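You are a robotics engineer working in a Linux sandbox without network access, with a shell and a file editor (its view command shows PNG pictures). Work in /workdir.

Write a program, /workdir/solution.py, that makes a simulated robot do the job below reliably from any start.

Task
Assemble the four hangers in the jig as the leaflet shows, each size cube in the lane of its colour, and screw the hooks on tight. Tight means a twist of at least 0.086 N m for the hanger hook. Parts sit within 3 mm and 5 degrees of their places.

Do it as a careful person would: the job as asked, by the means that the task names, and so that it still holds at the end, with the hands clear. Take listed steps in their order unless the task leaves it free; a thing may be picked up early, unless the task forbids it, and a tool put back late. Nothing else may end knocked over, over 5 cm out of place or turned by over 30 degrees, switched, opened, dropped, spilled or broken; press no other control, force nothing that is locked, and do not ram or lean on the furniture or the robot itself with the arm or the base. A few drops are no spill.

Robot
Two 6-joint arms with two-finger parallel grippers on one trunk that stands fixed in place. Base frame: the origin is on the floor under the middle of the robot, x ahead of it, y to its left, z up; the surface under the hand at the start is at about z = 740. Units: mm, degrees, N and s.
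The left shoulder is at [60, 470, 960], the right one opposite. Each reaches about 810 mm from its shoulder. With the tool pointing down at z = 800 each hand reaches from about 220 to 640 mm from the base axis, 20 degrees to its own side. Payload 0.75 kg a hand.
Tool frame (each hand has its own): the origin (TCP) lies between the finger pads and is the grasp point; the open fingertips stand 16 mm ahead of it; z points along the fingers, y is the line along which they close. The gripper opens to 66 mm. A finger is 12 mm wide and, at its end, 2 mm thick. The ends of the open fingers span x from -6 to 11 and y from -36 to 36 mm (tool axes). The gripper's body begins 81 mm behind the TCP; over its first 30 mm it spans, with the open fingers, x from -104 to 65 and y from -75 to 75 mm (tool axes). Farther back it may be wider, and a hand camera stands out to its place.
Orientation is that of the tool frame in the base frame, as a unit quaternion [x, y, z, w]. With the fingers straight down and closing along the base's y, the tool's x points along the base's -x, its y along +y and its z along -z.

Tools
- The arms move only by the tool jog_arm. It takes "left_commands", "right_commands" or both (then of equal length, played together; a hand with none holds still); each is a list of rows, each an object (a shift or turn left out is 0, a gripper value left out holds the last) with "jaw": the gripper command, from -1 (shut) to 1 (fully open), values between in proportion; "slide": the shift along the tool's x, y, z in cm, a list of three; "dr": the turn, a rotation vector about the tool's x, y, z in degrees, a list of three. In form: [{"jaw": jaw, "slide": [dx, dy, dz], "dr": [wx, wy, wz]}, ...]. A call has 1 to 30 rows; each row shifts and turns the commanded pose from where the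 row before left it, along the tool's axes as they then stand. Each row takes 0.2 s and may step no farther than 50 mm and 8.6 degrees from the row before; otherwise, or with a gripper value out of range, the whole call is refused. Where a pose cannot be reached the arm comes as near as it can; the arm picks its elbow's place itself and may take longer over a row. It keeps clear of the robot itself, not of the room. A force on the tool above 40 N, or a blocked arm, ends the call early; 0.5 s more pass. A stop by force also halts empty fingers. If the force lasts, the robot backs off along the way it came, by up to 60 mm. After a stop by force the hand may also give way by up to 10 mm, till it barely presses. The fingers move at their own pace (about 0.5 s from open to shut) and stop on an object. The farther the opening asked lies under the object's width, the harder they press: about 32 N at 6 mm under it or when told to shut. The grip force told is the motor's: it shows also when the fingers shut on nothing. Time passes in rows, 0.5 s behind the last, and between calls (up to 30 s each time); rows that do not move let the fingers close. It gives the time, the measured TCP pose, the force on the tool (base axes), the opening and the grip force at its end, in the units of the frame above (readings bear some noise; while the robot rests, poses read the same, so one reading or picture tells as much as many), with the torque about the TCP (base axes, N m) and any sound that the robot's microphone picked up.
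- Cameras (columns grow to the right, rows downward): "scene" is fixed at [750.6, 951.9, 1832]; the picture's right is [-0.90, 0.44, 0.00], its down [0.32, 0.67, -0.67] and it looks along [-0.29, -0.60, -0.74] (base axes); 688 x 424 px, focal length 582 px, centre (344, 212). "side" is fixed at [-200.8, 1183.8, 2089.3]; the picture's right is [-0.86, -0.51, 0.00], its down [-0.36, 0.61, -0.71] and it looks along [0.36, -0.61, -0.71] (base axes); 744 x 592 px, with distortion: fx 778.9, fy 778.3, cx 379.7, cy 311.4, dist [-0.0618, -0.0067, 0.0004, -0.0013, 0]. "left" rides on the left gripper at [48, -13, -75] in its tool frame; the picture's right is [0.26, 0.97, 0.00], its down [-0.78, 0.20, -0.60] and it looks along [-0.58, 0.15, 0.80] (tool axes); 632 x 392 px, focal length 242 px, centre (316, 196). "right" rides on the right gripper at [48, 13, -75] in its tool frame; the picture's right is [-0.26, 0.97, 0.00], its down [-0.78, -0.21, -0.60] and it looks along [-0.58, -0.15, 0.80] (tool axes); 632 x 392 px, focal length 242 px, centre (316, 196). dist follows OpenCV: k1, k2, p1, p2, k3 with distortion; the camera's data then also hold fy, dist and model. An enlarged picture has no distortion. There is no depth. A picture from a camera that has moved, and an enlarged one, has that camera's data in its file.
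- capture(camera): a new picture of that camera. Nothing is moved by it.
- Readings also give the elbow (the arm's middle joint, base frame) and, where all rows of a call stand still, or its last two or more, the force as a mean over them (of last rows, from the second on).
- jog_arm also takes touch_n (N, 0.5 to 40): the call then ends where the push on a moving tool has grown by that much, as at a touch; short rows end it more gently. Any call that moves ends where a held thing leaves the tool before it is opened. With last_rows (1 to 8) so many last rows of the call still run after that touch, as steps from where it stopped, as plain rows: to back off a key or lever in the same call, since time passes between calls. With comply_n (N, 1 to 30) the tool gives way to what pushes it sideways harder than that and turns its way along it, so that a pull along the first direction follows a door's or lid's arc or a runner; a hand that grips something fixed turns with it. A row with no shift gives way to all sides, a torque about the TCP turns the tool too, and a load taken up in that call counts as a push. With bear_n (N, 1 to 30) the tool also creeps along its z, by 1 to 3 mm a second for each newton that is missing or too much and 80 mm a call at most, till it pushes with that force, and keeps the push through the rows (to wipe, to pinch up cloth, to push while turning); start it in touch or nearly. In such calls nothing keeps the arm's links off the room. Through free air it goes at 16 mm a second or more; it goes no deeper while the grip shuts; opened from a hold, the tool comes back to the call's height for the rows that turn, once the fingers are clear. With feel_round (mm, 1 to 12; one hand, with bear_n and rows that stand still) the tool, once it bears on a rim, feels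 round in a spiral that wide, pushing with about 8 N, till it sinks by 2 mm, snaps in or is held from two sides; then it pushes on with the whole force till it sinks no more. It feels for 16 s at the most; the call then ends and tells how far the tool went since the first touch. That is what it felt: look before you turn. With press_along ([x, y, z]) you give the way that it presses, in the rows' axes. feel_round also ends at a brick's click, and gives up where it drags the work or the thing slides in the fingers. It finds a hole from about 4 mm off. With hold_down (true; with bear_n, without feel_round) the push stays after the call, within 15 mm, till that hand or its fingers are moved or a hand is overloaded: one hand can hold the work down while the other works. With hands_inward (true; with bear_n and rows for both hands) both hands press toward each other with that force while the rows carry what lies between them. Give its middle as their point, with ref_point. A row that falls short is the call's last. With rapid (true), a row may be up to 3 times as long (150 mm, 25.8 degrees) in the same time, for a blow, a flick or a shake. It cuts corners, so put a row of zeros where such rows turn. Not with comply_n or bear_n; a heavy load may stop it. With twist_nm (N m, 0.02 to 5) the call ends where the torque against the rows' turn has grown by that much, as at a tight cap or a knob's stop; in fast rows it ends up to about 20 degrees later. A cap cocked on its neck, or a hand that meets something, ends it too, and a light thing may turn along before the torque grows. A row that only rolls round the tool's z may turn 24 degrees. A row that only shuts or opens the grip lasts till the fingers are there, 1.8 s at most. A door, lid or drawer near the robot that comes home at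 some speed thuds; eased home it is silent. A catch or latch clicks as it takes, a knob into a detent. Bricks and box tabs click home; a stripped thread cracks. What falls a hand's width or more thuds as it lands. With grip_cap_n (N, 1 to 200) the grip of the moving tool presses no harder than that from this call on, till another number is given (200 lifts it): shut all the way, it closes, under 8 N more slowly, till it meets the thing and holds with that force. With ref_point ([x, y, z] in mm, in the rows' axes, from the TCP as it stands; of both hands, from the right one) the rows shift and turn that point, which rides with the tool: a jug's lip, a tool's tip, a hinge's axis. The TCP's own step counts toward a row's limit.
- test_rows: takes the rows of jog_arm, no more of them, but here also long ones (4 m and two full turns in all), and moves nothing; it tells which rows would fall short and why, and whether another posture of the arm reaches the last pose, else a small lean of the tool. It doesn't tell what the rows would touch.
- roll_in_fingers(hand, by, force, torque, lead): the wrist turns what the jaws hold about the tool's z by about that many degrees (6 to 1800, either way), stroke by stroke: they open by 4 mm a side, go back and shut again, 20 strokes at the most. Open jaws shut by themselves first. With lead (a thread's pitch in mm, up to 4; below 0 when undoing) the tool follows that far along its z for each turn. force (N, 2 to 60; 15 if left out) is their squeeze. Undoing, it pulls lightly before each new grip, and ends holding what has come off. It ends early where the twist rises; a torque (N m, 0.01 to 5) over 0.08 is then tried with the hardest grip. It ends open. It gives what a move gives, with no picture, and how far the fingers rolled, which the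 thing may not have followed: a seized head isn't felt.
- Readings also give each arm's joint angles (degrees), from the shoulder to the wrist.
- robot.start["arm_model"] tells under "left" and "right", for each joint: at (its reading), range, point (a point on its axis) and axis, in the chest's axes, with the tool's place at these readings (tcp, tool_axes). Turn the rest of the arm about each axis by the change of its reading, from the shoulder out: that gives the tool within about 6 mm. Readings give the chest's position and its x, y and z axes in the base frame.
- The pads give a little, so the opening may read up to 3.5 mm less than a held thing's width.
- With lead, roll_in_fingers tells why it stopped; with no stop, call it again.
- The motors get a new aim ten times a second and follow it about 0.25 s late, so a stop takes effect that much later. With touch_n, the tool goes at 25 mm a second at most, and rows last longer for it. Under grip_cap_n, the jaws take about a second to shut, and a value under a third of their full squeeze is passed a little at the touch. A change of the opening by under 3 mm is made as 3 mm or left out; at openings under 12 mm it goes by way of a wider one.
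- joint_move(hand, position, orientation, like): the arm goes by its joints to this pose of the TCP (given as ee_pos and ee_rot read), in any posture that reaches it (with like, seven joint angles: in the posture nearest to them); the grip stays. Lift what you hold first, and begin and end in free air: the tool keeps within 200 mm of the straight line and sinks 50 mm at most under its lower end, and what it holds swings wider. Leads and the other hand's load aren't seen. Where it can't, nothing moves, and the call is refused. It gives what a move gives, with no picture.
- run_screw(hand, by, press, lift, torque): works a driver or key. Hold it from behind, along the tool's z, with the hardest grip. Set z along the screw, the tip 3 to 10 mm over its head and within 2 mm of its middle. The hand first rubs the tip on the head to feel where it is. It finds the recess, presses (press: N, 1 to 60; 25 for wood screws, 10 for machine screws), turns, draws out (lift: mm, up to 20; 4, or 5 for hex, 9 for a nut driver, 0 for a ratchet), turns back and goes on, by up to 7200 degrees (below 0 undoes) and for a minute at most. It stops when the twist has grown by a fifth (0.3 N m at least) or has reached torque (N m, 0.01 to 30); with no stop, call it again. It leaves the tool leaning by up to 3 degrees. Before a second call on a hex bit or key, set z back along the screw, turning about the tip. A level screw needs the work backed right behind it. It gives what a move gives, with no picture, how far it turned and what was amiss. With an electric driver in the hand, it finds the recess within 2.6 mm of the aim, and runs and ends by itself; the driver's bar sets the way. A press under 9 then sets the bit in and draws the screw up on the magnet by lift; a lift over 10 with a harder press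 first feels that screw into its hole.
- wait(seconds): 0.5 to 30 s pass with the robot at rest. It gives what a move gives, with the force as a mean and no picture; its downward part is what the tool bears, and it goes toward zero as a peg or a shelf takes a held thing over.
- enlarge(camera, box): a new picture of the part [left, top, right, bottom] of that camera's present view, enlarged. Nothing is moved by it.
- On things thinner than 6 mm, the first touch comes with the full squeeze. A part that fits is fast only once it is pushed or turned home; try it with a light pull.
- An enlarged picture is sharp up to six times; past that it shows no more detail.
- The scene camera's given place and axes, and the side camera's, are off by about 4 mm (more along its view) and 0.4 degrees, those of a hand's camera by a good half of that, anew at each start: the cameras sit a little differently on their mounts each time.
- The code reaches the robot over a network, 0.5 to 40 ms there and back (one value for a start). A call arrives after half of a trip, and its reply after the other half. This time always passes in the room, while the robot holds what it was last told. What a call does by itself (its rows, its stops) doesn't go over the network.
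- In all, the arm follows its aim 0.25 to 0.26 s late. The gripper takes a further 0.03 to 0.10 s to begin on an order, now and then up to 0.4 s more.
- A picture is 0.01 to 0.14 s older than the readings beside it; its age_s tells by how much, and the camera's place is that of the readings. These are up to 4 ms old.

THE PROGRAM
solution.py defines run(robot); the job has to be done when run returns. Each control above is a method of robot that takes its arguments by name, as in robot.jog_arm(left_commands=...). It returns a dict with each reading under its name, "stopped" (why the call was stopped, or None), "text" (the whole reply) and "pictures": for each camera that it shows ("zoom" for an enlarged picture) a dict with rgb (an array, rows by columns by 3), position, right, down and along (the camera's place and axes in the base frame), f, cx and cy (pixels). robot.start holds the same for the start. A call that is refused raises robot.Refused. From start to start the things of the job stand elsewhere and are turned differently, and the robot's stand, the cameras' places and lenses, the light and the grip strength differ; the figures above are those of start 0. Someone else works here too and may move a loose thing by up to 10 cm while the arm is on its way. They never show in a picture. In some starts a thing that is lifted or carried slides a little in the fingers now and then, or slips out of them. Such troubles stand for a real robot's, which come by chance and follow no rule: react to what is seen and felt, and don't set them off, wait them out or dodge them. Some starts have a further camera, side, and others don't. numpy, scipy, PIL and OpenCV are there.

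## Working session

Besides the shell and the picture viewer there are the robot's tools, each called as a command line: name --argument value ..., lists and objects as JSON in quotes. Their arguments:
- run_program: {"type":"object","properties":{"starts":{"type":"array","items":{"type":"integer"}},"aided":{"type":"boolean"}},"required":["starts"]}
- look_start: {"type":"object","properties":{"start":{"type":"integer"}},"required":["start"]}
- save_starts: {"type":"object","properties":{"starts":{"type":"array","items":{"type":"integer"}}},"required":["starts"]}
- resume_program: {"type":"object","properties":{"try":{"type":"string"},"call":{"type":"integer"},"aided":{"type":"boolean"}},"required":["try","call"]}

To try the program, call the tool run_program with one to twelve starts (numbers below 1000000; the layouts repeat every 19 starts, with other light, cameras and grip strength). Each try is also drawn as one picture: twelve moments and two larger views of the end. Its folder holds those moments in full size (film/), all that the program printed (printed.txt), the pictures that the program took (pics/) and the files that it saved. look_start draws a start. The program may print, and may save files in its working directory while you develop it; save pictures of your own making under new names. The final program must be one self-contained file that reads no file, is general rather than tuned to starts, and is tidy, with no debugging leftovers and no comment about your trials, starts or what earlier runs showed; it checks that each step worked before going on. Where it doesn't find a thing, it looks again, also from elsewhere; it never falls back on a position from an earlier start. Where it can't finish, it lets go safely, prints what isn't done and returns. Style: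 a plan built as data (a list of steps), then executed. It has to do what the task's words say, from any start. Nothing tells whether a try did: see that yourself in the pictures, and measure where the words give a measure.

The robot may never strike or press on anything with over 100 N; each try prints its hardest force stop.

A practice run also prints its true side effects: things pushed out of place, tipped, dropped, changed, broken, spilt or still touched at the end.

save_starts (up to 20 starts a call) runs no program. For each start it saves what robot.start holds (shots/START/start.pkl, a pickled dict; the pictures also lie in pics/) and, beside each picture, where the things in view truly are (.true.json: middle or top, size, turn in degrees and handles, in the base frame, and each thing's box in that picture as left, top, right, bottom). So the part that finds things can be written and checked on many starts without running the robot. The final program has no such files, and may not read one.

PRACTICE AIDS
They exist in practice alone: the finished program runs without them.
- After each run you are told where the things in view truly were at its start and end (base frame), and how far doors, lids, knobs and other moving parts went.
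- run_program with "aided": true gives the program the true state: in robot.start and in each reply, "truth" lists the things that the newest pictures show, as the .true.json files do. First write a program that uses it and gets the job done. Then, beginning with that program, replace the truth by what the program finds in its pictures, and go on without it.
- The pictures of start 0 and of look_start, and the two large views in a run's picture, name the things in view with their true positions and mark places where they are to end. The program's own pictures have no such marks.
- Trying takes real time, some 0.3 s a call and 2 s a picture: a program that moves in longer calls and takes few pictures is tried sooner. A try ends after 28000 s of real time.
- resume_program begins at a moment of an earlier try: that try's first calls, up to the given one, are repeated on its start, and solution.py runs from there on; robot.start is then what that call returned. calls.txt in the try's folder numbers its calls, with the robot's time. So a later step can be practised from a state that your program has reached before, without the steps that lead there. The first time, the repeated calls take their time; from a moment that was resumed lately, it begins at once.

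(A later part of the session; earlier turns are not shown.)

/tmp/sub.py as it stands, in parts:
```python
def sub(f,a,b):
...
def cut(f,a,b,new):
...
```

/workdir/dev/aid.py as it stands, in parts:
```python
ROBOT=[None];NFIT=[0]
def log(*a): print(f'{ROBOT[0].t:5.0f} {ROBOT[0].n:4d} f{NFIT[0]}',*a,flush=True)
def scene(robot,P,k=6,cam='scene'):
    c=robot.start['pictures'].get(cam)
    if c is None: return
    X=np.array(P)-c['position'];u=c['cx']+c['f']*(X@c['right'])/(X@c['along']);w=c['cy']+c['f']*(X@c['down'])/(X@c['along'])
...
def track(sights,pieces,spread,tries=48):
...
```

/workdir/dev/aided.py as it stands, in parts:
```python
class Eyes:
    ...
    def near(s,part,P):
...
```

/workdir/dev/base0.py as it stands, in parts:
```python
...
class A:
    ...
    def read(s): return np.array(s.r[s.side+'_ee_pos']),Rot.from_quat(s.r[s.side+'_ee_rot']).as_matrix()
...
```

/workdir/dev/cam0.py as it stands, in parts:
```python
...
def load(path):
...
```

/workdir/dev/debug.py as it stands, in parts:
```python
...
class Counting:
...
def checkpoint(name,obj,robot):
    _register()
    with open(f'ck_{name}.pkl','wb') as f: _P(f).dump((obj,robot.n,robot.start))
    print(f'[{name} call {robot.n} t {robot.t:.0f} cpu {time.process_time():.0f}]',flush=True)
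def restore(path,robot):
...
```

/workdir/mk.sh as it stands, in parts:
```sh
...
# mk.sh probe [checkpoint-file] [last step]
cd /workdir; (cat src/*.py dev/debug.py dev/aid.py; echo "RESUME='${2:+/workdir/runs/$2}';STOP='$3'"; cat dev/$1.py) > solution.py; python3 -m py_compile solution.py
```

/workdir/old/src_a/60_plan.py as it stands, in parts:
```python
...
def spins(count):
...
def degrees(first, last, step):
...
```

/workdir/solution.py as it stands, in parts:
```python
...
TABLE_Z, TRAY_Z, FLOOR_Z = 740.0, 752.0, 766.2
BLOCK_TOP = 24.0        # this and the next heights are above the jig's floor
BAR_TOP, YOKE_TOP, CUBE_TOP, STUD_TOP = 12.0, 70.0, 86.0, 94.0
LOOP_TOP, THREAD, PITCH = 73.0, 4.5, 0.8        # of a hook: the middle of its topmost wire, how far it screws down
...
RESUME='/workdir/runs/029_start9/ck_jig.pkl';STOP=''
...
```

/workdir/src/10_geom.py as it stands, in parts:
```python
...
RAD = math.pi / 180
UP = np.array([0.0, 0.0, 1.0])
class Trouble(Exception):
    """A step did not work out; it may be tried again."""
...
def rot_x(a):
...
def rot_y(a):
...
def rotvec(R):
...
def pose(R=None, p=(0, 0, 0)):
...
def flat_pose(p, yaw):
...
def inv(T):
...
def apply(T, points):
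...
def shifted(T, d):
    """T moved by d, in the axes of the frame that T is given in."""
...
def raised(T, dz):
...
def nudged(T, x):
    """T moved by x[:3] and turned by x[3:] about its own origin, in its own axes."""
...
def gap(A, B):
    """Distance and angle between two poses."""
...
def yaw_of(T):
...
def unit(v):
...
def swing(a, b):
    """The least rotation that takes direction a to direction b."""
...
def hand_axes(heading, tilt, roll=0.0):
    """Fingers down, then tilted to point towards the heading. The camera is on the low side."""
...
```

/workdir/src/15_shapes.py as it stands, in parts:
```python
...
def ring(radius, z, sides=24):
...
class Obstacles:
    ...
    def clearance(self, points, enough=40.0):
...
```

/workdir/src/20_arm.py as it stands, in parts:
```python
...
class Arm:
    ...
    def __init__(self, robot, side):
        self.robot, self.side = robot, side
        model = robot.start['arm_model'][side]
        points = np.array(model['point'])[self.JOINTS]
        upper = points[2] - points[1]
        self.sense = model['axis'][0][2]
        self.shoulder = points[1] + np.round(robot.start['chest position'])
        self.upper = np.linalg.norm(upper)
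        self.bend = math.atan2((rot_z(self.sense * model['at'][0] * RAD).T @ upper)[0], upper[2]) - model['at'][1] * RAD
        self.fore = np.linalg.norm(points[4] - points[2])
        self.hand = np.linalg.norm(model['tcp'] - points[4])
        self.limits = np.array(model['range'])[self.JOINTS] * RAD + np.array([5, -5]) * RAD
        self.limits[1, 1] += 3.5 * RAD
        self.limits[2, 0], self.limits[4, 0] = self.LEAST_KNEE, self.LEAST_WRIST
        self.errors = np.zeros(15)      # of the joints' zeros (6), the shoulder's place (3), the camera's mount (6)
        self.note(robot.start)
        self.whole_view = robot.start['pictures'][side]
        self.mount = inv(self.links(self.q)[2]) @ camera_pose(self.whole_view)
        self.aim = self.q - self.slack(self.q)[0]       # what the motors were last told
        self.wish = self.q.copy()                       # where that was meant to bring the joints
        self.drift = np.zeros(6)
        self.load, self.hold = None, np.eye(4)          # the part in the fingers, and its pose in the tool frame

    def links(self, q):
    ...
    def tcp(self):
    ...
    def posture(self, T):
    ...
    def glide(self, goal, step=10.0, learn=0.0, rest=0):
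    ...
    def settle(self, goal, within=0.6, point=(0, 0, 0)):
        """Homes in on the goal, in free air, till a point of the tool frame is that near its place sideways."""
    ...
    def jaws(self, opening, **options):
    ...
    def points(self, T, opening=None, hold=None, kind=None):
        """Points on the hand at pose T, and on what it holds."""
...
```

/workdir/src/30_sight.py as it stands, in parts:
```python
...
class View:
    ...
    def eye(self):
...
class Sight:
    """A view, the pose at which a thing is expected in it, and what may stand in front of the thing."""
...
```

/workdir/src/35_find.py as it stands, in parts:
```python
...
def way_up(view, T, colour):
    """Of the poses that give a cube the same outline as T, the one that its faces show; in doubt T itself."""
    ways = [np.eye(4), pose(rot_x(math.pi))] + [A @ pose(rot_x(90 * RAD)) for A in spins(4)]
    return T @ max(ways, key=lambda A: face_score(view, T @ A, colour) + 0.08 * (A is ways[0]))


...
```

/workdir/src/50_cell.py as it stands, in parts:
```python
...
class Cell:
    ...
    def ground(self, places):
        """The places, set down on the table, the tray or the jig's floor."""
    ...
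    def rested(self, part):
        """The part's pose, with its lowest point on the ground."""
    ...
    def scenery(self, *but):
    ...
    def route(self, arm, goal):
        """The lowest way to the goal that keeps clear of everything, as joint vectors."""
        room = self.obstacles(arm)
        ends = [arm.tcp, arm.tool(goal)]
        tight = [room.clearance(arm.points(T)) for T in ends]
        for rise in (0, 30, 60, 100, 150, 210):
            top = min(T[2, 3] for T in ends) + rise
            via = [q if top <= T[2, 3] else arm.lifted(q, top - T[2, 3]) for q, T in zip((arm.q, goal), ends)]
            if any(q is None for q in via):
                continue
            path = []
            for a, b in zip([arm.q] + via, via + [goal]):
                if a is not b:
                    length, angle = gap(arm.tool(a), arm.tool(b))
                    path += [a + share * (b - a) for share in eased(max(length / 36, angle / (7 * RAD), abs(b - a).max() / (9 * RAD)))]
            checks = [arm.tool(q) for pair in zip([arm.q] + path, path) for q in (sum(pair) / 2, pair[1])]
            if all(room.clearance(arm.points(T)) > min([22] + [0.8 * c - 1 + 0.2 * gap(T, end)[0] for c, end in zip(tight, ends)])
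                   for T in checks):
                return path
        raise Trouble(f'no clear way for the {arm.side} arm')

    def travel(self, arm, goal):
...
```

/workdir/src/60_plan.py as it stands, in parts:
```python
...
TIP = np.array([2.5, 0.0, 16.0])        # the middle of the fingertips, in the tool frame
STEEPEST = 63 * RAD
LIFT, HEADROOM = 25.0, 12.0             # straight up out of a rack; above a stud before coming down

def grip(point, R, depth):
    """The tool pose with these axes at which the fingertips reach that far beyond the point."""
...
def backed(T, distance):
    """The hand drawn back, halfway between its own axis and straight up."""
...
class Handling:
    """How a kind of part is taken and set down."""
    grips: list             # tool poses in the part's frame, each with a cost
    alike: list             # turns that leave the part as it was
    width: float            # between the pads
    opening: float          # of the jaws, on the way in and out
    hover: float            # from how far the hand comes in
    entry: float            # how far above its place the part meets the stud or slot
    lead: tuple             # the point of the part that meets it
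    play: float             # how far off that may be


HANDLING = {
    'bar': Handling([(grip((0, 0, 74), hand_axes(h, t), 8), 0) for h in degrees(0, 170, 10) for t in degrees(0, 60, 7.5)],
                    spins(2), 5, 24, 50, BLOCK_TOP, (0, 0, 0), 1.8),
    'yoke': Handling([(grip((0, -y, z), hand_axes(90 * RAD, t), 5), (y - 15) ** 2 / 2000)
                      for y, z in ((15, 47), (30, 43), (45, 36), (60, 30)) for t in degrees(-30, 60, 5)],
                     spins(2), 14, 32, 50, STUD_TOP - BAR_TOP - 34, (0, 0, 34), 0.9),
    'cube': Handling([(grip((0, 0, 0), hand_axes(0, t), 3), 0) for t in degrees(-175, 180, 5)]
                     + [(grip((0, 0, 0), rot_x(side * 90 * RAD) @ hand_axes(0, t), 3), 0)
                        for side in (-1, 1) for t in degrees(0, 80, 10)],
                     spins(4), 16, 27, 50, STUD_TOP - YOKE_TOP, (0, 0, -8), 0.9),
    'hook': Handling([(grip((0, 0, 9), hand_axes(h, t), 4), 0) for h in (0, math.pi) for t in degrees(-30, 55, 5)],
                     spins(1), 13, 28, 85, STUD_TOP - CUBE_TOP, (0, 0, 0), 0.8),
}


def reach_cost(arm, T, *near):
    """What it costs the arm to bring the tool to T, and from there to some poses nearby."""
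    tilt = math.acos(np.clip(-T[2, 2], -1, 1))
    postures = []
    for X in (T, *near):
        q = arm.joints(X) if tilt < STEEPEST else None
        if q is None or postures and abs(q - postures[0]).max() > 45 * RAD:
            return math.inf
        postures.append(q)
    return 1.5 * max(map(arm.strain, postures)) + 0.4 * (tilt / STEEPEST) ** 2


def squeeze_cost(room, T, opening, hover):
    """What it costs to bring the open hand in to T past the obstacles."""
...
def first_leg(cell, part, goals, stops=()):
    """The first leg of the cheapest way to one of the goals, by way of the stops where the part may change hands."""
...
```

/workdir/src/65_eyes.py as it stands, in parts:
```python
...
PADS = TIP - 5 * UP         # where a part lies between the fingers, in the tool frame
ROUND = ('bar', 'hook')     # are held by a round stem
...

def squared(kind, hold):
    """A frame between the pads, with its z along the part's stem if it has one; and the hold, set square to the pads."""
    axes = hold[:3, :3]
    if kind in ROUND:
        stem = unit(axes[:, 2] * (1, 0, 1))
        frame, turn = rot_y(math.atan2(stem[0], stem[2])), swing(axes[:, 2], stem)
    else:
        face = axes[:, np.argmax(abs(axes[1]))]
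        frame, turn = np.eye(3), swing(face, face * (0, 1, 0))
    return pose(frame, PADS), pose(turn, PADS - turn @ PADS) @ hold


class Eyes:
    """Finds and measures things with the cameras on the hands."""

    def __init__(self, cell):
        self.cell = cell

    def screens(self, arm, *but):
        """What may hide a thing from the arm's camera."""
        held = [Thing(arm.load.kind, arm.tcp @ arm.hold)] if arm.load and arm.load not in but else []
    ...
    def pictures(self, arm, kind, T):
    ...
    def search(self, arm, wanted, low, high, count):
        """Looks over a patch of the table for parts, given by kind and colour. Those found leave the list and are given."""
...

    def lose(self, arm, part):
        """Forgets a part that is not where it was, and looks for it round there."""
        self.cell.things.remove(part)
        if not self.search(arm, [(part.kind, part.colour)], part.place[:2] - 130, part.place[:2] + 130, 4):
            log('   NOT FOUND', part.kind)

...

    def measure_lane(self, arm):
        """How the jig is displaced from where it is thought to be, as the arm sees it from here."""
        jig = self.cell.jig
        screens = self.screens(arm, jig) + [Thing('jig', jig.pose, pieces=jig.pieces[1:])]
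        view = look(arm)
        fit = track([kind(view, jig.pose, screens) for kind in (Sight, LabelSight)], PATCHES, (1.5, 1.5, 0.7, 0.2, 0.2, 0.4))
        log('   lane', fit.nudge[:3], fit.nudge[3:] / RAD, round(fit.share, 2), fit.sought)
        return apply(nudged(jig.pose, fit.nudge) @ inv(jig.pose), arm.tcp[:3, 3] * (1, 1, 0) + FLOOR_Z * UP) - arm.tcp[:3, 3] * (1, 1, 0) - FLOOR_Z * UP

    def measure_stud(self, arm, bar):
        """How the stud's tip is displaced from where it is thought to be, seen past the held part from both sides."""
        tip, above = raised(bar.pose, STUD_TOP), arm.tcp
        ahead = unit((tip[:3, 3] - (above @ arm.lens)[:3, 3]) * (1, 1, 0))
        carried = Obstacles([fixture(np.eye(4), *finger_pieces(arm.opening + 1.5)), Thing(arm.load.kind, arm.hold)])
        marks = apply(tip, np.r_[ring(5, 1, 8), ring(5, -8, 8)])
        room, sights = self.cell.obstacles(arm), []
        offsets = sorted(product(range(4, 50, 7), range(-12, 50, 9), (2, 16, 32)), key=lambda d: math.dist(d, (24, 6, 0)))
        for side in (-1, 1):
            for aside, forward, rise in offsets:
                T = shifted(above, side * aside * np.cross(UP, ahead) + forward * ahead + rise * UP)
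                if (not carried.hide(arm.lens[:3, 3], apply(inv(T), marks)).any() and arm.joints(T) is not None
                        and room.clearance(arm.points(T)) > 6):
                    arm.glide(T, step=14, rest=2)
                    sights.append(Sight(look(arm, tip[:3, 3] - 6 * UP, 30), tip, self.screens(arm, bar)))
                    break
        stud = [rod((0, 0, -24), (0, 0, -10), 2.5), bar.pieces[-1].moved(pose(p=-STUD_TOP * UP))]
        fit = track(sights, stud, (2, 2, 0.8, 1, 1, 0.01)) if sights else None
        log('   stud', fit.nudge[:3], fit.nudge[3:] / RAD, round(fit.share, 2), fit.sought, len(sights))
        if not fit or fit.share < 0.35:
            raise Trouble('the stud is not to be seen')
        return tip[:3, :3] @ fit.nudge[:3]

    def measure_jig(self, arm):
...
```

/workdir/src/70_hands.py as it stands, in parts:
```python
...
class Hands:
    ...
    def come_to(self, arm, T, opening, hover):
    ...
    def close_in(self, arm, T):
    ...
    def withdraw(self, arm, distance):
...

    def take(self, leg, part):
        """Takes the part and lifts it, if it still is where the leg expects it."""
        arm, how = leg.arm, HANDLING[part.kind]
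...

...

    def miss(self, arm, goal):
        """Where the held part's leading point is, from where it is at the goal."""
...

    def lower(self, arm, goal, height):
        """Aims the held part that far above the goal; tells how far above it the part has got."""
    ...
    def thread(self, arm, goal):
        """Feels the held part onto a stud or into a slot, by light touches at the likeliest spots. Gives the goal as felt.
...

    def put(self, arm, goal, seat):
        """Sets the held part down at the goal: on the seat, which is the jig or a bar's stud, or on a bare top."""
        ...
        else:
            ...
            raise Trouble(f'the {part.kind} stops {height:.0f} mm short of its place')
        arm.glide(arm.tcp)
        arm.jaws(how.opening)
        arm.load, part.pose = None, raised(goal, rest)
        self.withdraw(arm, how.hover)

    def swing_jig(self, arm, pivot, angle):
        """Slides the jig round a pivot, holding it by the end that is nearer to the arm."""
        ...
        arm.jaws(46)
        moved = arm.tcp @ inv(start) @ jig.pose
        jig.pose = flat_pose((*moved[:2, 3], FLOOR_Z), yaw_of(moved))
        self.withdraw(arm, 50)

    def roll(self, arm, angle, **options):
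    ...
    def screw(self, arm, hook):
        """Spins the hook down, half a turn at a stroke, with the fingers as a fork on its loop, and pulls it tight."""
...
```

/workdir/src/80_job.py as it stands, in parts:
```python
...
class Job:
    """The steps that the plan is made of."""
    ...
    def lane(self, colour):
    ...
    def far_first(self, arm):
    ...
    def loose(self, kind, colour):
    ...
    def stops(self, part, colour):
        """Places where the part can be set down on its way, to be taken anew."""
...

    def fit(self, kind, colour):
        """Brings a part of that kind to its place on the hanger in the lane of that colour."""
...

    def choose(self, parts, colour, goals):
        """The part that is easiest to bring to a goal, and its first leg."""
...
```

View /tmp/s.png

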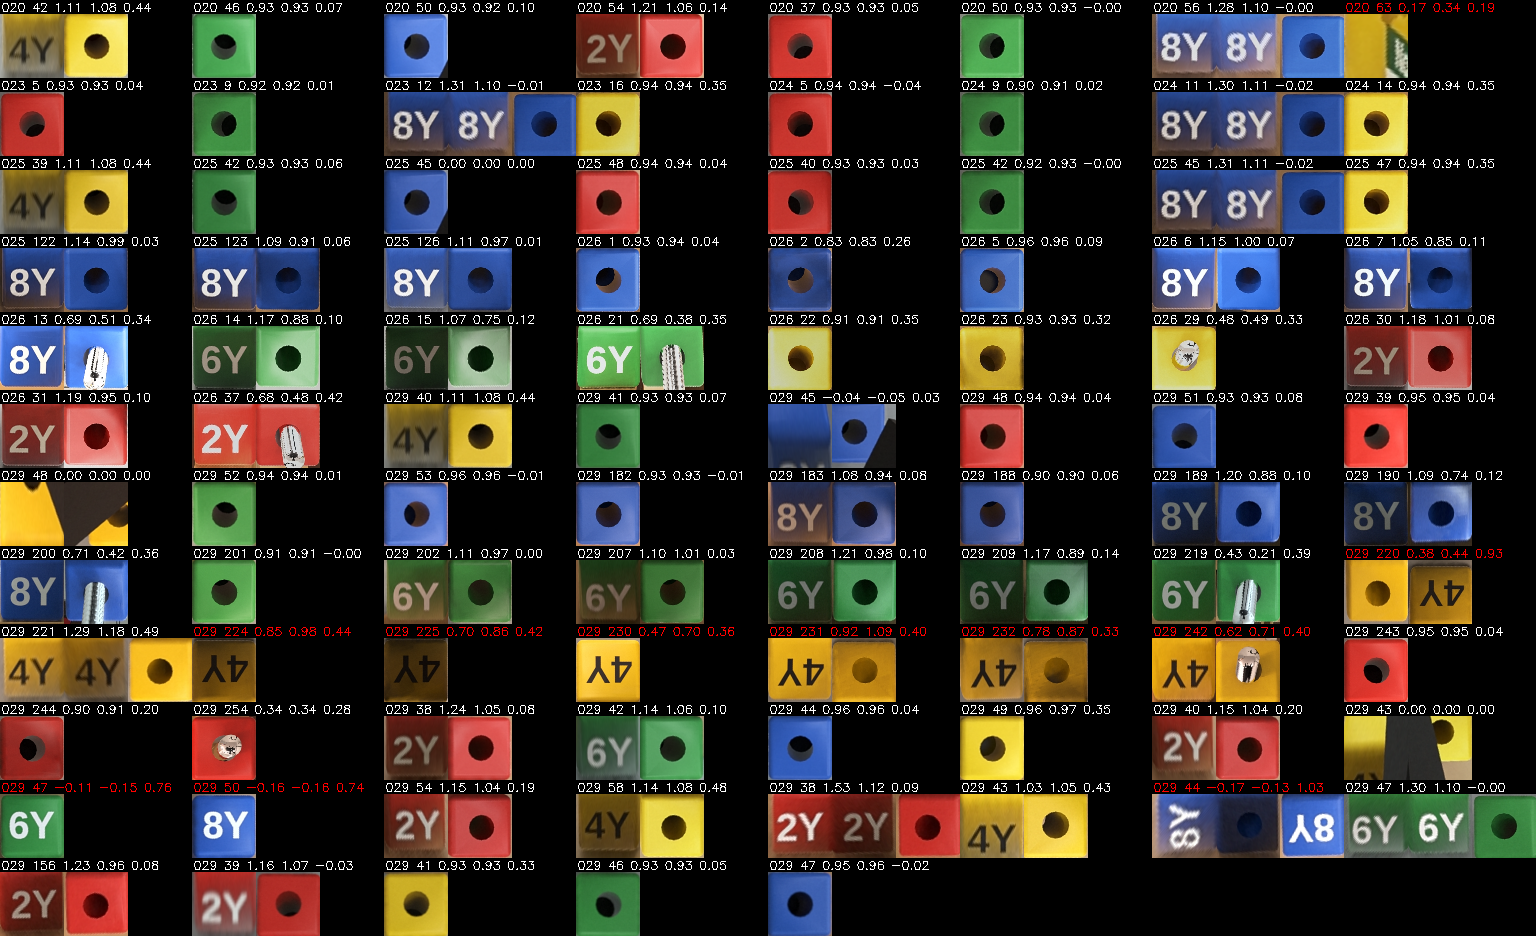

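```bash
cd /workdir; python3 - <<'E'
exec(open('/tmp/sub.py').read())
sub('src/35_find.py','+ 0.08 * (A is ways[0]))','+ 0.06 * (A is ways[0]))')
sub('src/50_cell.py','(0, 30, 60, 100, 150, 210)','(0, 30, 60, 100, 150, 200, 250, 310)')
sub('src/50_cell.py','min([22] +','min([26] +')
sub('src/20_arm.py',"""        self.load, self.hold = None, np.eye(4)          # the part in the fingers, and its pose in the tool frame
""","""        self.load = None                                # the part in the fingers
        self.grasp = self.hold = np.eye(4)              # its pose in the tool frame: when it was taken, and now
""")
sub('src/60_plan.py','LIFT, HEADROOM = 25.0, 12.0 ','LIFT, HEADROOM = 25.0, 17.0 ')
cut('src/60_plan.py','    play: float','def reach_cost','''    play: float             # how far off that may be
    slide: float            # how far the part may slide in the fingers and still be carried
    wiggles: list           # nudges that free it where it catches


def nudges(axis, sizes):
    return [np.eye(6)[axis] * size * side * (RAD if axis > 2 else 1) for size in sizes for side in (-1, 1)]


HANDLING = {
    'bar': Handling([(grip((0, 0, 72), hand_axes(h, t), 8), 0) for h in degrees(0, 170, 10) for t in degrees(0, 60, 7.5)],
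                    spins(2), 5, 24, 50, BLOCK_TOP + 8, (0, 0, 0), 1.8, 16, nudges(1, [3.5]) + nudges(5, [1.5])),
    'yoke': Handling([(grip((0, -y, z), hand_axes(90 * RAD, t), 9), (y - 15) ** 2 / 2000)
                      for y, z in ((15, 47), (30, 43), (45, 36), (60, 30)) for t in degrees(-30, 60, 5)],
                     spins(2), 14, 32, 50, STUD_TOP - BAR_TOP - 34, (0, 0, 34), 0.9, 9, nudges(5, [1.3, 2.6]) + nudges(3, [2.5])),
    'cube': Handling([(grip((0, 0, 0), hand_axes(0, t), 3.5), 0) for t in degrees(-175, 180, 5)]
                     + [(grip((0, 0, 0), rot_x(side * 90 * RAD) @ hand_axes(0, t), 3.5), 0)
                        for side in (-1, 1) for t in degrees(0, 80, 10)],
                     spins(4), 16, 27, 50, STUD_TOP - YOKE_TOP, (0, 0, -8), 0.9, 5, nudges(0, [1.5]) + nudges(1, [1.5])),
    'hook': Handling([(grip((0, 0, 9), hand_axes(h, t), 4), 0) for h in (0, math.pi) for t in degrees(-30, 55, 5)],
                     spins(1), 13, 28, 85, STUD_TOP - CUBE_TOP, (0, 0, 0), 0.8, 6, []),
}


''')
cut('src/65_eyes.py','def squared(kind, hold):','class Eyes','''def squared(kind, hold, up):
    """A frame between the pads, with its z against the way that the part would slide; and the hold, set square to the pads."""
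    axes = hold[:3, :3]
    if kind in ROUND:
        up = unit(axes[:, 2] * (1, 0, 1))
        turn = swing(axes[:, 2], up)
    else:
        face = axes[:, np.argmax(abs(axes[1]))]
        turn = swing(face, face * (0, 1, 0))
    return pose(rot_y(math.atan2(up[0], up[2])), PADS), pose(turn, PADS - turn @ PADS) @ hold


''')
cut('src/65_eyes.py','    def lose(self','    def measure_lane','''    def seek(self, kind, colour, near):
        """Looks for a part round the place where it was last, then all over the table."""
        cell = self.cell
        arms = sorted(cell.arms, key=lambda arm: np.linalg.norm(arm.shoulder - near))
        patches = [(arms[0], near[:2] - 135, near[:2] + 135, 5)]
        for arm in arms:
            side = np.sign(arm.shoulder[1])
            patches += [(arm, (215, min(a * side, b * side)), (740, max(a * side, b * side)), 6)
                        for a, b in ((-60, 260), (240, 590 if side > 0 else 600))]
        if not any(self.search(arm, [(kind, colour)], *patch) for arm, *patch in patches):
            raise Trouble(f'the {kind} is not to be seen')

    def lose(self, part):
        """Forgets a part that is not where it was, and looks for it."""
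        self.cell.things.remove(part)
        self.seek(part.kind, part.colour, part.place)

    def measure(self, arm, part, spread):
        """Corrects the pose of a standing part. Tells whether it is there."""
        level, screens = flat_pose(part.place, 0), self.screens(arm, part)
        views = self.pictures(arm, part.kind, part.pose)
        pieces = part.pieces[:1] if part.kind == 'cube' else part.pieces
        fit = track([Sight(view, level, screens) for view in views], [piece.moved(inv(level) @ part.pose) for piece in pieces], spread)
        log('   measure', part.kind, fit.nudge[:3], fit.nudge[3:] / RAD, round(fit.share, 2), fit.sought)
        if fit.share < 0.5 or fit.agreeing < 15:
            return False
        part.pose = nudged(level, fit.nudge) @ inv(level) @ part.pose
        if part.kind == 'cube':
            part.pose = way_up(views[0], part.pose, part.colour)
        return True

    def check_hold(self, arm):
        """Measures how the part lies in the fingers: as it was taken, or slid down by more or less."""
        part = arm.load
        views, screens = self.pictures(arm, part.kind, arm.tcp @ arm.hold), self.screens(arm, part)

        def trial(hold, drop, across, down, turn):
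            frame, hold = squared(part.kind, hold, arm.tcp[2, :3])
            local = raised(inv(frame) @ hold, -drop)
            fit = track([Sight(view, arm.tcp @ frame, screens) for view in views], [piece.moved(local) for piece in part.pieces],
                        (across, 0.7, down, 0.5, turn, 4 if part.kind in ROUND else 0.5))
            return fit, nudged(frame, fit.nudge) @ local

        still = trial(arm.grasp, 0, 0.7, 0.7, 0.7)
        slides = [trial(arm.grasp, *guess) for guess in ((4, 1, 3, 3), (11, 1.5, 3.5, 5), (19, 2, 3.5, 7))]
        if gap(arm.grasp, arm.hold)[0] > 3:
            slides.append(trial(arm.hold, 0, 1.5, 2, 3))
        slid = max(slides, key=lambda pair: pair[0].score)
        fit, hold = slid if slid[0].score > still[0].score + 0.08 else still
        log('   hold', part.kind, (inv(arm.grasp) @ hold)[:3, 3], rotvec((inv(arm.grasp) @ hold)[:3, :3]) / RAD, round(still[0].share, 2), round(slid[0].share, 2), fit.sought, arm.opening, 'SLID' * (fit is slid[0]))
        if fit.share > 0.42:
            arm.hold = hold

''')
sub('src/65_eyes.py',"""        fit = track(sights, stud, (2, 2, 0.8, 1, 1, 0.01)) if sights else None
        log('   stud', fit.nudge[:3], fit.nudge[3:] / RAD, round(fit.share, 2), fit.sought, len(sights))
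        if not fit or fit.share < 0.35:
            raise Trouble('the stud is not to be seen')
        return tip[:3, :3] @ fit.nudge[:3]
""","""        for doubt in (2, 5) if sights else ():
            fit = track(sights, stud, (doubt, doubt, 0.8, 1, 1, 0.01))
            log('   stud', fit.nudge[:3], fit.nudge[3:] / RAD, round(fit.share, 2), fit.sought, len(sights))
            if fit.share > 0.4:
                return tip[:3, :3] @ fit.nudge[:3]
        raise Trouble('the stud is not to be seen')
""")
cut('src/70_hands.py','    def take(self','    def miss(self','''    def let_go(self, arm, opening, hover):
        arm.glide(arm.tcp)
        arm.jaws(opening)
        arm.load = None
        self.withdraw(arm, hover)

    def take(self, leg, part):
        """Takes the part and lifts it, if it still is where and how the leg expects it."""
        arm, how = leg.arm, HANDLING[part.kind]
        part.pose = leg.start
        self.come_to(arm, part.pose @ leg.grip, how.opening, how.hover)
        for doubt in (3, 1.2):
            turn = doubt * (0.5 if part.kind in ('bar', 'yoke') else 1.5)
            if not self.eyes.measure(arm, part, (doubt, doubt, 0.7, 0.2, 0.2, turn)):
                self.withdraw(arm, 30)
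                self.eyes.lose(part)
                raise Trouble(f'the {part.kind} was not where it had been')
            if gap(part.pose, leg.start)[1] > 45 * RAD:
                raise Trouble(f'the {part.kind} lies another way up')
            T = part.pose @ leg.grip
            if doubt > 2:
                arm.glide(backed(T, 14), learn=0.5, rest=1)
        arm.settle(T, 1.0, TIP)
        arm.jaws(0)
        if abs(arm.opening - how.width + 1) > 2.2:
            found = arm.opening
            self.let_go(arm, how.opening, how.hover)
            raise Trouble(f'the jaws shut to {found:.0f} mm, not on the {part.kind}')
        arm.load = part
        arm.grasp = arm.hold = shifted(inv(leg.grip), arm.tcp[:3, :3].T @ (T[:3, 3] - arm.tcp[:3, 3]) * (1, 0, 1))
        arm.glide(raised(arm.tcp, LIFT), rest=1)
        if self.check(arm) > how.slide or arm.opening < how.width - 3.2:
            raise Trouble(f'the {part.kind} has slid in the fingers')

    def check(self, arm):
        """Makes sure of the held part. Tells how far it has slid in the fingers."""
        part = arm.load
        if arm.opening < 1.2:
            part.pose, arm.load = arm.tcp @ arm.hold, None
            self.withdraw(arm, 30)
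            self.eyes.lose(part)
            raise Trouble(f'the {part.kind} slipped out of the fingers')
        self.eyes.check_hold(arm)
        return math.dist(apply(inv(arm.grasp), PADS), apply(inv(arm.hold), PADS))

''')
cut('src/70_hands.py','    def put(self','    def swing_jig','''    def slot(self, arm, goal):
        """Dips a bar's far end into its slot and runs it up to the end wall, so that the near end clears the other wall."""
        far = np.sign((goal[:3, 3] - (arm.tcp @ arm.lens)[:3, 3]) @ goal[:3, 1])
        dipped = goal @ pose(rot_x(-3.7 * far * RAD), (0, -4.5 * far, 0))
        felt = self.thread(arm, dipped)[:3, 3] - dipped[:3, 3]
        goal = shifted(goal, goal[:3, 0] * (felt @ goal[:3, 0]))
        for along, slant, height in ((-4.5, 3.7, 20), (3, 3.7, 20), (3, 0, 11)):
            self.lower(arm, goal @ pose(rot_x(-slant * far * RAD), (0, along * far, 0)), height)
            log('   slot', self.miss(arm, goal), arm.force)
        return goal

    def press_home(self, arm, goal):
        """Lowers the held part till it is felt to rest at the goal, and works it free where it catches."""
        kind, height = arm.load.kind, self.miss(arm, goal)[2]
        for wiggle in [np.zeros(6)] + HANDLING[kind].wiggles:
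            while True:
                before, target = height, max(height - 12, min(height - 4, -3))
                height = self.lower(arm, nudged(goal, wiggle), target)
                if height < 12 or height > target + 3:
                    log('   down', round(target, 1), self.miss(arm, goal), arm.force)
                if height < -7:
                    raise Trouble(f'there is nothing under the {kind}')
                if target + 1.8 < height < 1.5:
                    return
                if before - height < 2:
                    break
            self.check(arm)
            height = self.miss(arm, goal)[2]
            if height < 2.6:
                return
            log('   STUCK', kind, height)
            height = self.lower(arm, goal, height + 4)
        raise Trouble(f'the {kind} stops short of its place')

    def put(self, arm, goal, seat):
        """Sets the held part down at the goal: on the seat, which is the jig or a bar's stud, or on a bare top."""
        part, how = arm.load, HANDLING[arm.load.kind]
        entry = how.entry if seat else LIFT - HEADROOM
        if np.linalg.norm(self.miss(arm, goal)[:2]) > 20:
            self.cell.travel(arm, arm.posture(raised(goal, entry + HEADROOM) @ inv(arm.hold)))
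            self.check(arm)
        if seat:
            goal = shifted(goal, self.eyes.measure_lane(arm) if seat.kind == 'jig' else self.eyes.measure_stud(arm, seat))
            arm.glide(raised(goal, entry + 8) @ inv(arm.hold), learn=0.5, rest=1)
            self.check(arm)
            goal = self.slot(arm, goal) if seat.kind == 'jig' else raised(self.thread(arm, goal), THREAD * (part.kind == 'hook'))
        else:
            arm.settle(raised(goal, np.clip(self.miss(arm, goal)[2], 5, 18)) @ inv(arm.hold))
        self.press_home(arm, goal)
        part.pose = goal
        self.let_go(arm, how.opening, how.hover)

    def put_back(self, arm):
        """Sets the held part down where it was taken from; a hook beside its peg."""
        part = arm.load
        if np.linalg.norm(self.miss(arm, part.pose)[:2]) > 20:
            clear = FLOOR_Z + HEADROOM + (BLOCK_TOP if part.kind == 'bar' else STUD_TOP)
            arm.glide(raised(arm.tcp, max(clear - apply(arm.tcp @ arm.hold, HANDLING[part.kind].lead)[2], 0)))
        goal = part.pose
        if part.kind == 'hook':
            room = self.cell.scenery(part)
            arm.glide(raised(arm.tcp, max(LIFT - self.miss(arm, goal)[2], 0)))
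            goal = max((shifted(goal, step) for step in ring(17, 0, 12)),
                       key=lambda T: room.clearance(arm.points(raised(T, 20) @ inv(arm.hold), 28)))
        self.put(arm, goal, None)

    def draw_in(self, cube):
        """Pinches a cube that no square grip reaches, and sets it down in a handier spot nearby."""
        room = self.cell.scenery(cube)

        def cost(arm, T):
            reach = reach_cost(arm, T, backed(T, 50), raised(T, LIFT))
            return reach + (reach < math.inf and squeeze_cost(room, T, 32, 50))

        arm, T = min(product(self.cell.arms, [grip(cube.place, hand_axes(heading, tilt), 3) for heading in degrees(0, 350, 10)
                                              for tilt in degrees(0, 60, 7.5)]), key=lambda way: cost(*way))
        spots = self.cell.ground(cube.place + np.r_[ring(45, 0, 12), ring(75, 0, 16)]) + 8 * UP
        ways = [spot - cube.place for spot in spots if room.clearance(spot + ring(24, -3)) > 4.5]
        way = min(ways, key=lambda way: cost(arm, shifted(T, way)), default=None)
        if way is None or cost(arm, T) + cost(arm, shifted(T, way)) == math.inf:
            raise Trouble('the cube is out of reach')
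        self.come_to(arm, T, 32, 50)
        before = cube.place.copy()
        if self.eyes.measure(arm, cube, (3, 3, 0.7, 0.2, 0.2, 5)):
            T = shifted(T, cube.place - before)
            self.close_in(arm, T)
            arm.jaws(0)
            for step in (LIFT * UP, way + LIFT * UP, way + 5 * UP, way):
                arm.glide(shifted(T, step))
            self.let_go(arm, 32, 50)
            cube.pose = shifted(cube.pose, way)
        self.eyes.lose(cube)

''')
sub('src/70_hands.py',"""        arm.glide(arm.tcp)
        arm.jaws(46)
        moved = arm.tcp @ inv(start) @ jig.pose
        jig.pose = flat_pose((*moved[:2, 3], FLOOR_Z), yaw_of(moved))
        self.withdraw(arm, 50)
""","""        moved = arm.tcp @ inv(start) @ jig.pose
        jig.pose = flat_pose((*moved[:2, 3], FLOOR_Z), yaw_of(moved))
        self.let_go(arm, 46, 50)
""")
cut('src/80_job.py','    def fit(self',None,'''    def choose(self, kind, colour, goals):
        """The part that is easiest to bring to a goal, and its first leg, if there is one."""
        cell = self.cell
        if not self.loose(kind, colour):
            self.eyes.seek(kind, colour, apply(cell.bench.pose, (-160, 0 if kind in ('bar', 'cube') else -606, TRAY_Z)))
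        parts = self.loose(kind, colour)
        for part in parts:
            part.pose = cell.rested(part)
        options = [(part, first_leg(cell, part, goals)) for part in parts]
        if not any(leg and leg.cost < 4 for _, leg in options):
            options = [(part, first_leg(cell, part, goals, self.stops(part, colour))) for part in parts]
        return min(options, key=lambda option: option[1].cost if option[1] else math.inf)

    def fit(self, kind, colour):
        """Brings a part of that kind to its place on the hanger in the lane of that colour."""
        hanger = self.hangers[colour]
        seat = hanger.get('bar', self.cell.jig)
        place = flat_pose((seat.pose if hanger else self.lane(colour))[:3, 3] + self.HEIGHTS[kind] * UP, yaw_of(self.cell.jig.pose))
        goals = [place @ A for A in (spins(24) if kind == 'hook' else HANDLING[kind].alike)]
        for _ in range(4):
            part, leg = self.choose(kind, colour, goals)
            if not leg and kind == 'cube':
                log('   DRAW IN', part.place)
                self.hands.draw_in(part)
                continue
            if not leg:
                break
            log(f'{kind} {colour}: {leg.arm.side} from {leg.start[:3, 3]} to {leg.goal[:3, 3]} tilt',
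                round(math.acos(-(leg.start @ leg.grip)[2, 2]) / RAD), round(math.acos(-(leg.goal @ leg.grip)[2, 2]) / RAD), 'cost', round(leg.cost, 2))
            self.hands.take(leg, part)
            self.hands.put(leg.arm, leg.goal, seat if leg.last or kind == 'bar' else None)
            if not self.eyes.measure(leg.arm, part, (1.5, 1.5, 1.5, 1.5, 1.5, 2)):
                log('   NOT THERE')
            if leg.last:
                part.pose = flat_pose(part.place * (1, 1, 0) + FLOOR_Z * UP if kind == 'bar' else raised(place, THREAD * (kind == 'hook'))[:3, 3],
                                      yaw_of(part.pose if kind == 'hook' else leg.goal))
                hanger[kind] = part
                return
        raise Trouble(f'no grip takes the {kind} to its place')

    def tighten(self, colour):
        self.hands.screw(self.cell.right, self.hangers[colour]['hook'])

    def free_hands(self):
        """After trouble, sets back what is still held."""
        for arm in self.cell.arms:
            if arm.load:
                self.hands.put_back(arm)

    def park(self):
        for arm in self.cell.arms:
            self.cell.park(arm)
''')
E
cat > dev/full.py <<'E'
def steps(job):
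    C=job.cell
    yield 'calibrate',C.calibrate
    yield 'survey',job.eyes.survey
    yield 'jig',job.bring_jig_in_reach
    for kind,arm in(('bar',C.left),('yoke',C.right),('cube',C.left),('hook',C.right)):
        for colour in job.far_first(arm):
            yield f'{kind}_{colour}',lambda:job.fit(kind,colour)
            if kind=='hook': yield f'screw_{colour}',lambda:job.tighten(colour)
    yield 'park',job.park
def run(robot):
    if RESUME:
        (job,done),robot=restore(RESUME,robot);ROBOT[0]=robot
    else: robot=ROBOT[0]=Counting(robot);job=Job(robot);done=[]
    failed=set()
    for name,act in steps(job):
        if name in done or name.split('_')[-1] in failed: continue
        for attempt in range(4):
            try: job.free_hands();act();break
            except Trouble as e:
                log('TROUBLE',name,e);scene(robot,min(job.cell.arms,key=lambda A:A.tcp[2,3]).tcp[:3,3]-30*UP,3)
                checkpoint(f'{name}_t{attempt}',(job,done),robot)
        else:
            print('FAILED',name);failed.add(name.split('_')[-1])
            if '_' not in name or any(A.load for A in job.cell.arms): return
            continue
        done.append(name);checkpoint(name,(job,done),robot)
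        if name==STOP: return
    scene(robot,job.cell.jig.place+60*UP,4)
    print('END t',robot.t,'failed',failed)
E
python3 - <<'E'
exec(open('/tmp/sub.py').read())
sub('dev/aid.py',"def log(*a): print(f'{ROBOT[0].t:5.0f} {ROBOT[0].n:4d} f{NFIT[0]}',*a,flush=True)",
"""def log(*a):
    head=f'{ROBOT[0].t:5.0f} {ROBOT[0].n:4d} f{NFIT[0]}'
    with open('log.txt','a') as f: print(head,*a,file=f)
    if any(w in str(a[0]) for w in('TROUBLE','STUCK','DRAW','NOT')): print(head,*a,flush=True)""")
sub('dev/debug.py',"""    print(f'[{name} call {robot.n} t {robot.t:.0f} cpu {time.process_time():.0f}]',flush=True)""","""    with open('log.txt','a') as f: print(f'[{name} call {robot.n} t {robot.t:.0f} cpu {time.process_time():.0f}]',file=f)""")
E
cat > p.sh <<'E'
#!/bin/bash
# p.sh RUN [grep-v pattern]
f=/workdir/runs/$1/log.txt; [ -f $f ] || f=/workdir/runs/$1/printed.txt
sed 's/  */ /g;s/np.float64//g;s/\[ /[/g' $f | grep -v -E "${2:-XXXX}" | cut -c1-150
E
./mk.sh full 029_start9/ck_bar_red.pkl yoke_red
```

```text
(no output)
```

resume_program --try "029_start9" --call 99 --aided true

```text
start 9: the program ran to its end; ended at 373 s after 193 calls; force stops 0; side effects: none; picture: runs/031_start9/film.png
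truly, at the start (base frame, mm): hanger jig middle [416.0, -103.0, 771.0], turned 97.0 degrees; hanger bar middle [385.0, 183.0, 799.0], turned -90.0 degrees; hanger yoke middle [385.0, -423.0, 781.0], turned -90.0 degrees; red size cube middle [283.0, 182.0, 760.0], turned 127.0 degrees; hanger bar middle [440.0, 183.0, 799.0], turned -90.0 degrees; hanger yoke middle [440.0, -423.0, 781.0], turned -90.0 degrees; yellow size cube middle [265.0, 245.0, 760.0], turned 110.0 degrees; hanger bar middle [495.0, 183.0, 799.0], turned -90.0 degrees; hanger yoke middle [495.0, -423.0, 781.0], turned -90.0 degrees; green size cube middle [310.0, 246.0, 760.0], turned 64.0 degrees; hanger bar middle [550.0, 183.0, 799.0], turned -90.0 degrees; hanger yoke middle [550.0, -423.0, 781.0], turned -90.0 degrees; blue size cube middle [342.0, 310.0, 760.0], turned 0.0 degrees; hanger hook middle [305.0, -325.0, 789.0], turned 0.0 degrees; hanger hook middle [305.0, -393.0, 789.0], turned 0.0 degrees; hanger hook middle [305.0, -461.0, 789.0], turned 0.0 degrees
truly, at the end (base frame, mm): hanger jig middle [416.0, -103.0, 771.0], turned 97.0 degrees; hanger bar middle [312.0, -116.0, 813.0], turned 97.0 degrees; hanger yoke middle [520.0, -92.0, 807.0], turned 97.0 degrees; red size cube middle [283.0, 182.0, 760.0], turned 127.0 degrees; hanger bar middle [451.0, -100.0, 813.0], turned -84.0 degrees; hanger yoke middle [440.0, -423.0, 781.0], turned -90.0 degrees; yellow size cube middle [265.0, 245.0, 760.0], turned 110.0 degrees; hanger bar middle [381.0, -108.0, 813.0], turned -83.0 degrees; hanger yoke middle [495.0, -423.0, 781.0], turned -90.0 degrees; green size cube middle [310.0, 246.0, 760.0], turned 64.0 degrees; hanger bar middle [520.0, -92.0, 813.0], turned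 -83.0 degrees; hanger yoke middle [550.0, -423.0, 781.0], turned -90.0 degrees; blue size cube middle [342.0, 310.0, 760.0], turned 0.0 degrees; hanger hook middle [305.0, -325.0, 789.0], turned 0.0 degrees; hanger hook middle [305.0, -393.0, 789.0], turned 0.0 degrees; hanger hook middle [305.0, -461.0, 789.0], turned 0.0 degrees
  213  158 f36    STUCK bar 15.102732533732592
  217  163 f41    STUCK bar 14.319277267534858
  222  168 f46    STUCK bar 12.08305499124333
  226  173 f51    STUCK bar 12.62414943862575
  230  178 f56    STUCK bar 10.879152210419534
  232  179 f56 TROUBLE bar_green the bar stops short of its place
```

```bash
cd /workdir; ./p.sh 031_start9 | head -64
```

```text
 0 99 f0 bar yellow: left from [437.58 187.05 752.42] to [450.52 -94.33 766.2 ] tilt 37 38 cost 1.78
 160 103 f1 measure bar [-1.93 -0.31 0.62] [-0.14 0.31 -0.06] 0.68 459
 162 106 f2 measure bar [-0.05 0.76 0.88] [-0.12 -0.05 -0.04] 0.71 457
 165 111 f6 hold bar [0.51 0.17 -0.22] [0.53 0.21 -0.23] 0.71 0.71 395 3.9 
 171 114 f10 hold bar [0.53 -1.32 0.7 ] [-0.39 0.31 -0.14] 0.68 0.67 401 3.9 
 171 115 f11 lane [1.26 -0.31 -0.38] [0.04 0.06 0.36] 0.73 119
 173 118 f15 hold bar [0.62 -1.54 1.23] [-0.36 0.29 -0.18] 0.7 0.7 400 3.9 
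 175 120 f15 peck [0. 0.] [-1. -1.35 -4.95] [-1.8 2.5 0. ]
 176 121 f15 slot [-1.01 4.98 19.46] [0.8 -0.4 1.2]
 177 122 f15 slot [3.45 1.68 19.16] [-4.7 9.1 2.1]
 178 123 f15 slot [4.54 -2.81 17.8 ] [4.9 -6. 0.4]
 180 124 f15 down 5.8 [3.27 -2.59 11.94] [2.9 -4.2 5.1]
 181 125 f15 down -0.1 [2.46 -1.06 4.03] [-0.4 1.8 2.3]
 182 126 f15 down -3 [2.1 0.28 1.19] [-0.8 2.7 4.6]
 186 131 f16 measure bar [1.32 2.82 1.32] [0.21 -0.47 -0.08] 0.66 489
[bar_yellow call 131 t 186 cpu 5]
 186 131 f16 bar green: left from [492.75 187.59 752.17] to [381.09 -103.23 766.2 ] tilt 30 30 cost 1.68
 191 135 f17 measure bar [-1.88 1.82 1.61] [-0.16 0.16 -0.22] 0.68 502
 193 138 f18 measure bar [-0.12 0.16 0.64] [0.13 0.04 0.1 ] 0.71 507
 197 143 f22 hold bar [-0.51 7.78 -4.89] [3.98 0.78 -0.37] 0.64 0.67 379 3.5 SLID
 204 146 f27 hold bar [0.36 -1.96 0.68] [-0.61 0.53 0.04] 0.67 0.69 422 3.5 
 204 147 f28 lane [-0.18 -1.32 0.26] [0.25 -0.19 0.03] 0.71 180
 206 150 f32 hold bar [0.38 -2.13 1.2 ] [-0.96 0.5 -0.03] 0.67 0.68 406 3.5 
 208 152 f32 peck [0. 0.] [0.75 -2.1 -4.09] [0.2 -0.5 -0.3]
 209 153 f32 slot [-1.35 4.95 17.4 ] [-1.2 0. 1. ]
 211 154 f32 slot [3.96 0.14 19.83] [-2. 6.8 1.4]
 212 155 f32 slot [3.83 -4.28 15.75] [3.4 -5.8 1.3]
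 213 156 f32 down 3.7 [3.28 -4.6 13.87] [2.5 -5. 3.1]
 213 158 f36 hold bar [0.06 -12.11 2.8 ] [-9.23 0.5 -1.97] 0.59 0.65 387 3.5 SLID
 213 158 f36 STUCK bar 15.102732533732592
 216 160 f36 down 10.1 [1.07 0.89 14.17] [-0.6 -0.1 3.1]
 217 161 f36 down 2.2 [2.45 -1.21 13.89] [-2.2 1.8 9.6]
 217 163 f41 hold bar [0.6 -22.27 5.11] [-17.04 -0.17 -3.6 ] 0.35 0.66 372 3.5 SLID
 217 163 f41 STUCK bar 14.319277267534858
 220 165 f41 down 9.2 [1.94 -5.61 12.98] [-0.5 2.4 2.5]
 222 166 f41 down 1.0 [3.23 -6.75 12.64] [-3.2 6.8 11.1]
 222 168 f46 hold bar [0.45 -29.98 7.05] [-24.18 -0.73 -5.75] 0.37 0.67 334 3.9 SLID
 222 168 f46 STUCK bar 12.08305499124333
 225 170 f46 down 7.9 [1.6 -1.49 12.34] [-1.1 0.4 3.9]
 226 171 f46 down 0.3 [2.89 -3.37 12.12] [-2.7 3.4 8.9]
 226 173 f51 hold bar [0.13 -35.73 10.31] [-29.85 -1.15 -7.15] 0.33 0.64 311 3.9 SLID
 226 173 f51 STUCK bar 12.62414943862575
 229 175 f51 down 5.6 [2.72 -2.2 12.87] [0. 1.1 4.8]
 230 176 f51 down 0.9 [3.61 -4.4 12.55] [-0.5 2.6 11.9]
 230 178 f56 hold bar [-0.16 -39.86 10.85] [-33.45 -2.78 -12.31] 0.35 0.64 283 3.9 SLID
 230 178 f56 STUCK bar 10.879152210419534
 232 179 f56 TROUBLE bar_green the bar stops short of its place
[bar_green_t0 call 180 t 232 cpu 11]
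 239 184 f61 hold bar [0.08 -41.63 13.04] [-36.91 -3.22 -11.42] 0.32 0.59 280 3.9 SLID
 243 188 f61 down 7.2 [-1.38 -0.08 6.06] [-1.5 0.6 1.6]
 244 189 f61 down -3 [0.85 -1.8 0.19] [-2.8 1. 4.5]
 248 192 f61 bar green: left from [490.74 189.57 752.08] to [381.09 -103.23 766.2 ] tilt 30 30 cost 1.68
 254 196 f62 measure bar [0.2 -1.25 1.34] [0.23 -0.06 0.08] 0.63 495
 256 199 f63 measure bar [0.13 -1.87 -0.89] [-0.42 0.31 -0.14] 0.69 476
 259 204 f67 hold bar [0.59 -0.89 0.78] [-0.36 0.22 0.15] 0.69 0.7 417 3.5 
 266 207 f71 hold bar [0.64 -1.89 1.28] [-0.12 0.71 -0.13] 0.72 0.72 415 3.5 
 266 208 f72 lane [-0.05 -1.86 0.76] [0.17 -0.02 0.29] 0.6 136
 268 211 f76 hold bar [0.68 -2.07 1.3 ] [-0.43 0.56 -0.05] 0.71 0.71 419 3.5 
 270 213 f76 peck [0. 0.] [-0.25 1.24 -5.53] [0.5 -1. 0.8]
 271 214 f76 slot [-0.35 5.7 20.48] [-0.4 -0.4 1.3]
 272 215 f76 slot [0.18 -1.17 20.2 ] [-2.9 7.9 0.1]
 274 216 f76 slot [0.11 -1.41 11.53] [2.5 -5. -0.6]
 275 217 f76 down -0.5 [-0.72 -0.29 1.52] [0.7 -1.8 0.9]
 276 218 f76 down -3 [-0.37 -0.49 -0.95] [0.9 -1. 2.8]
```

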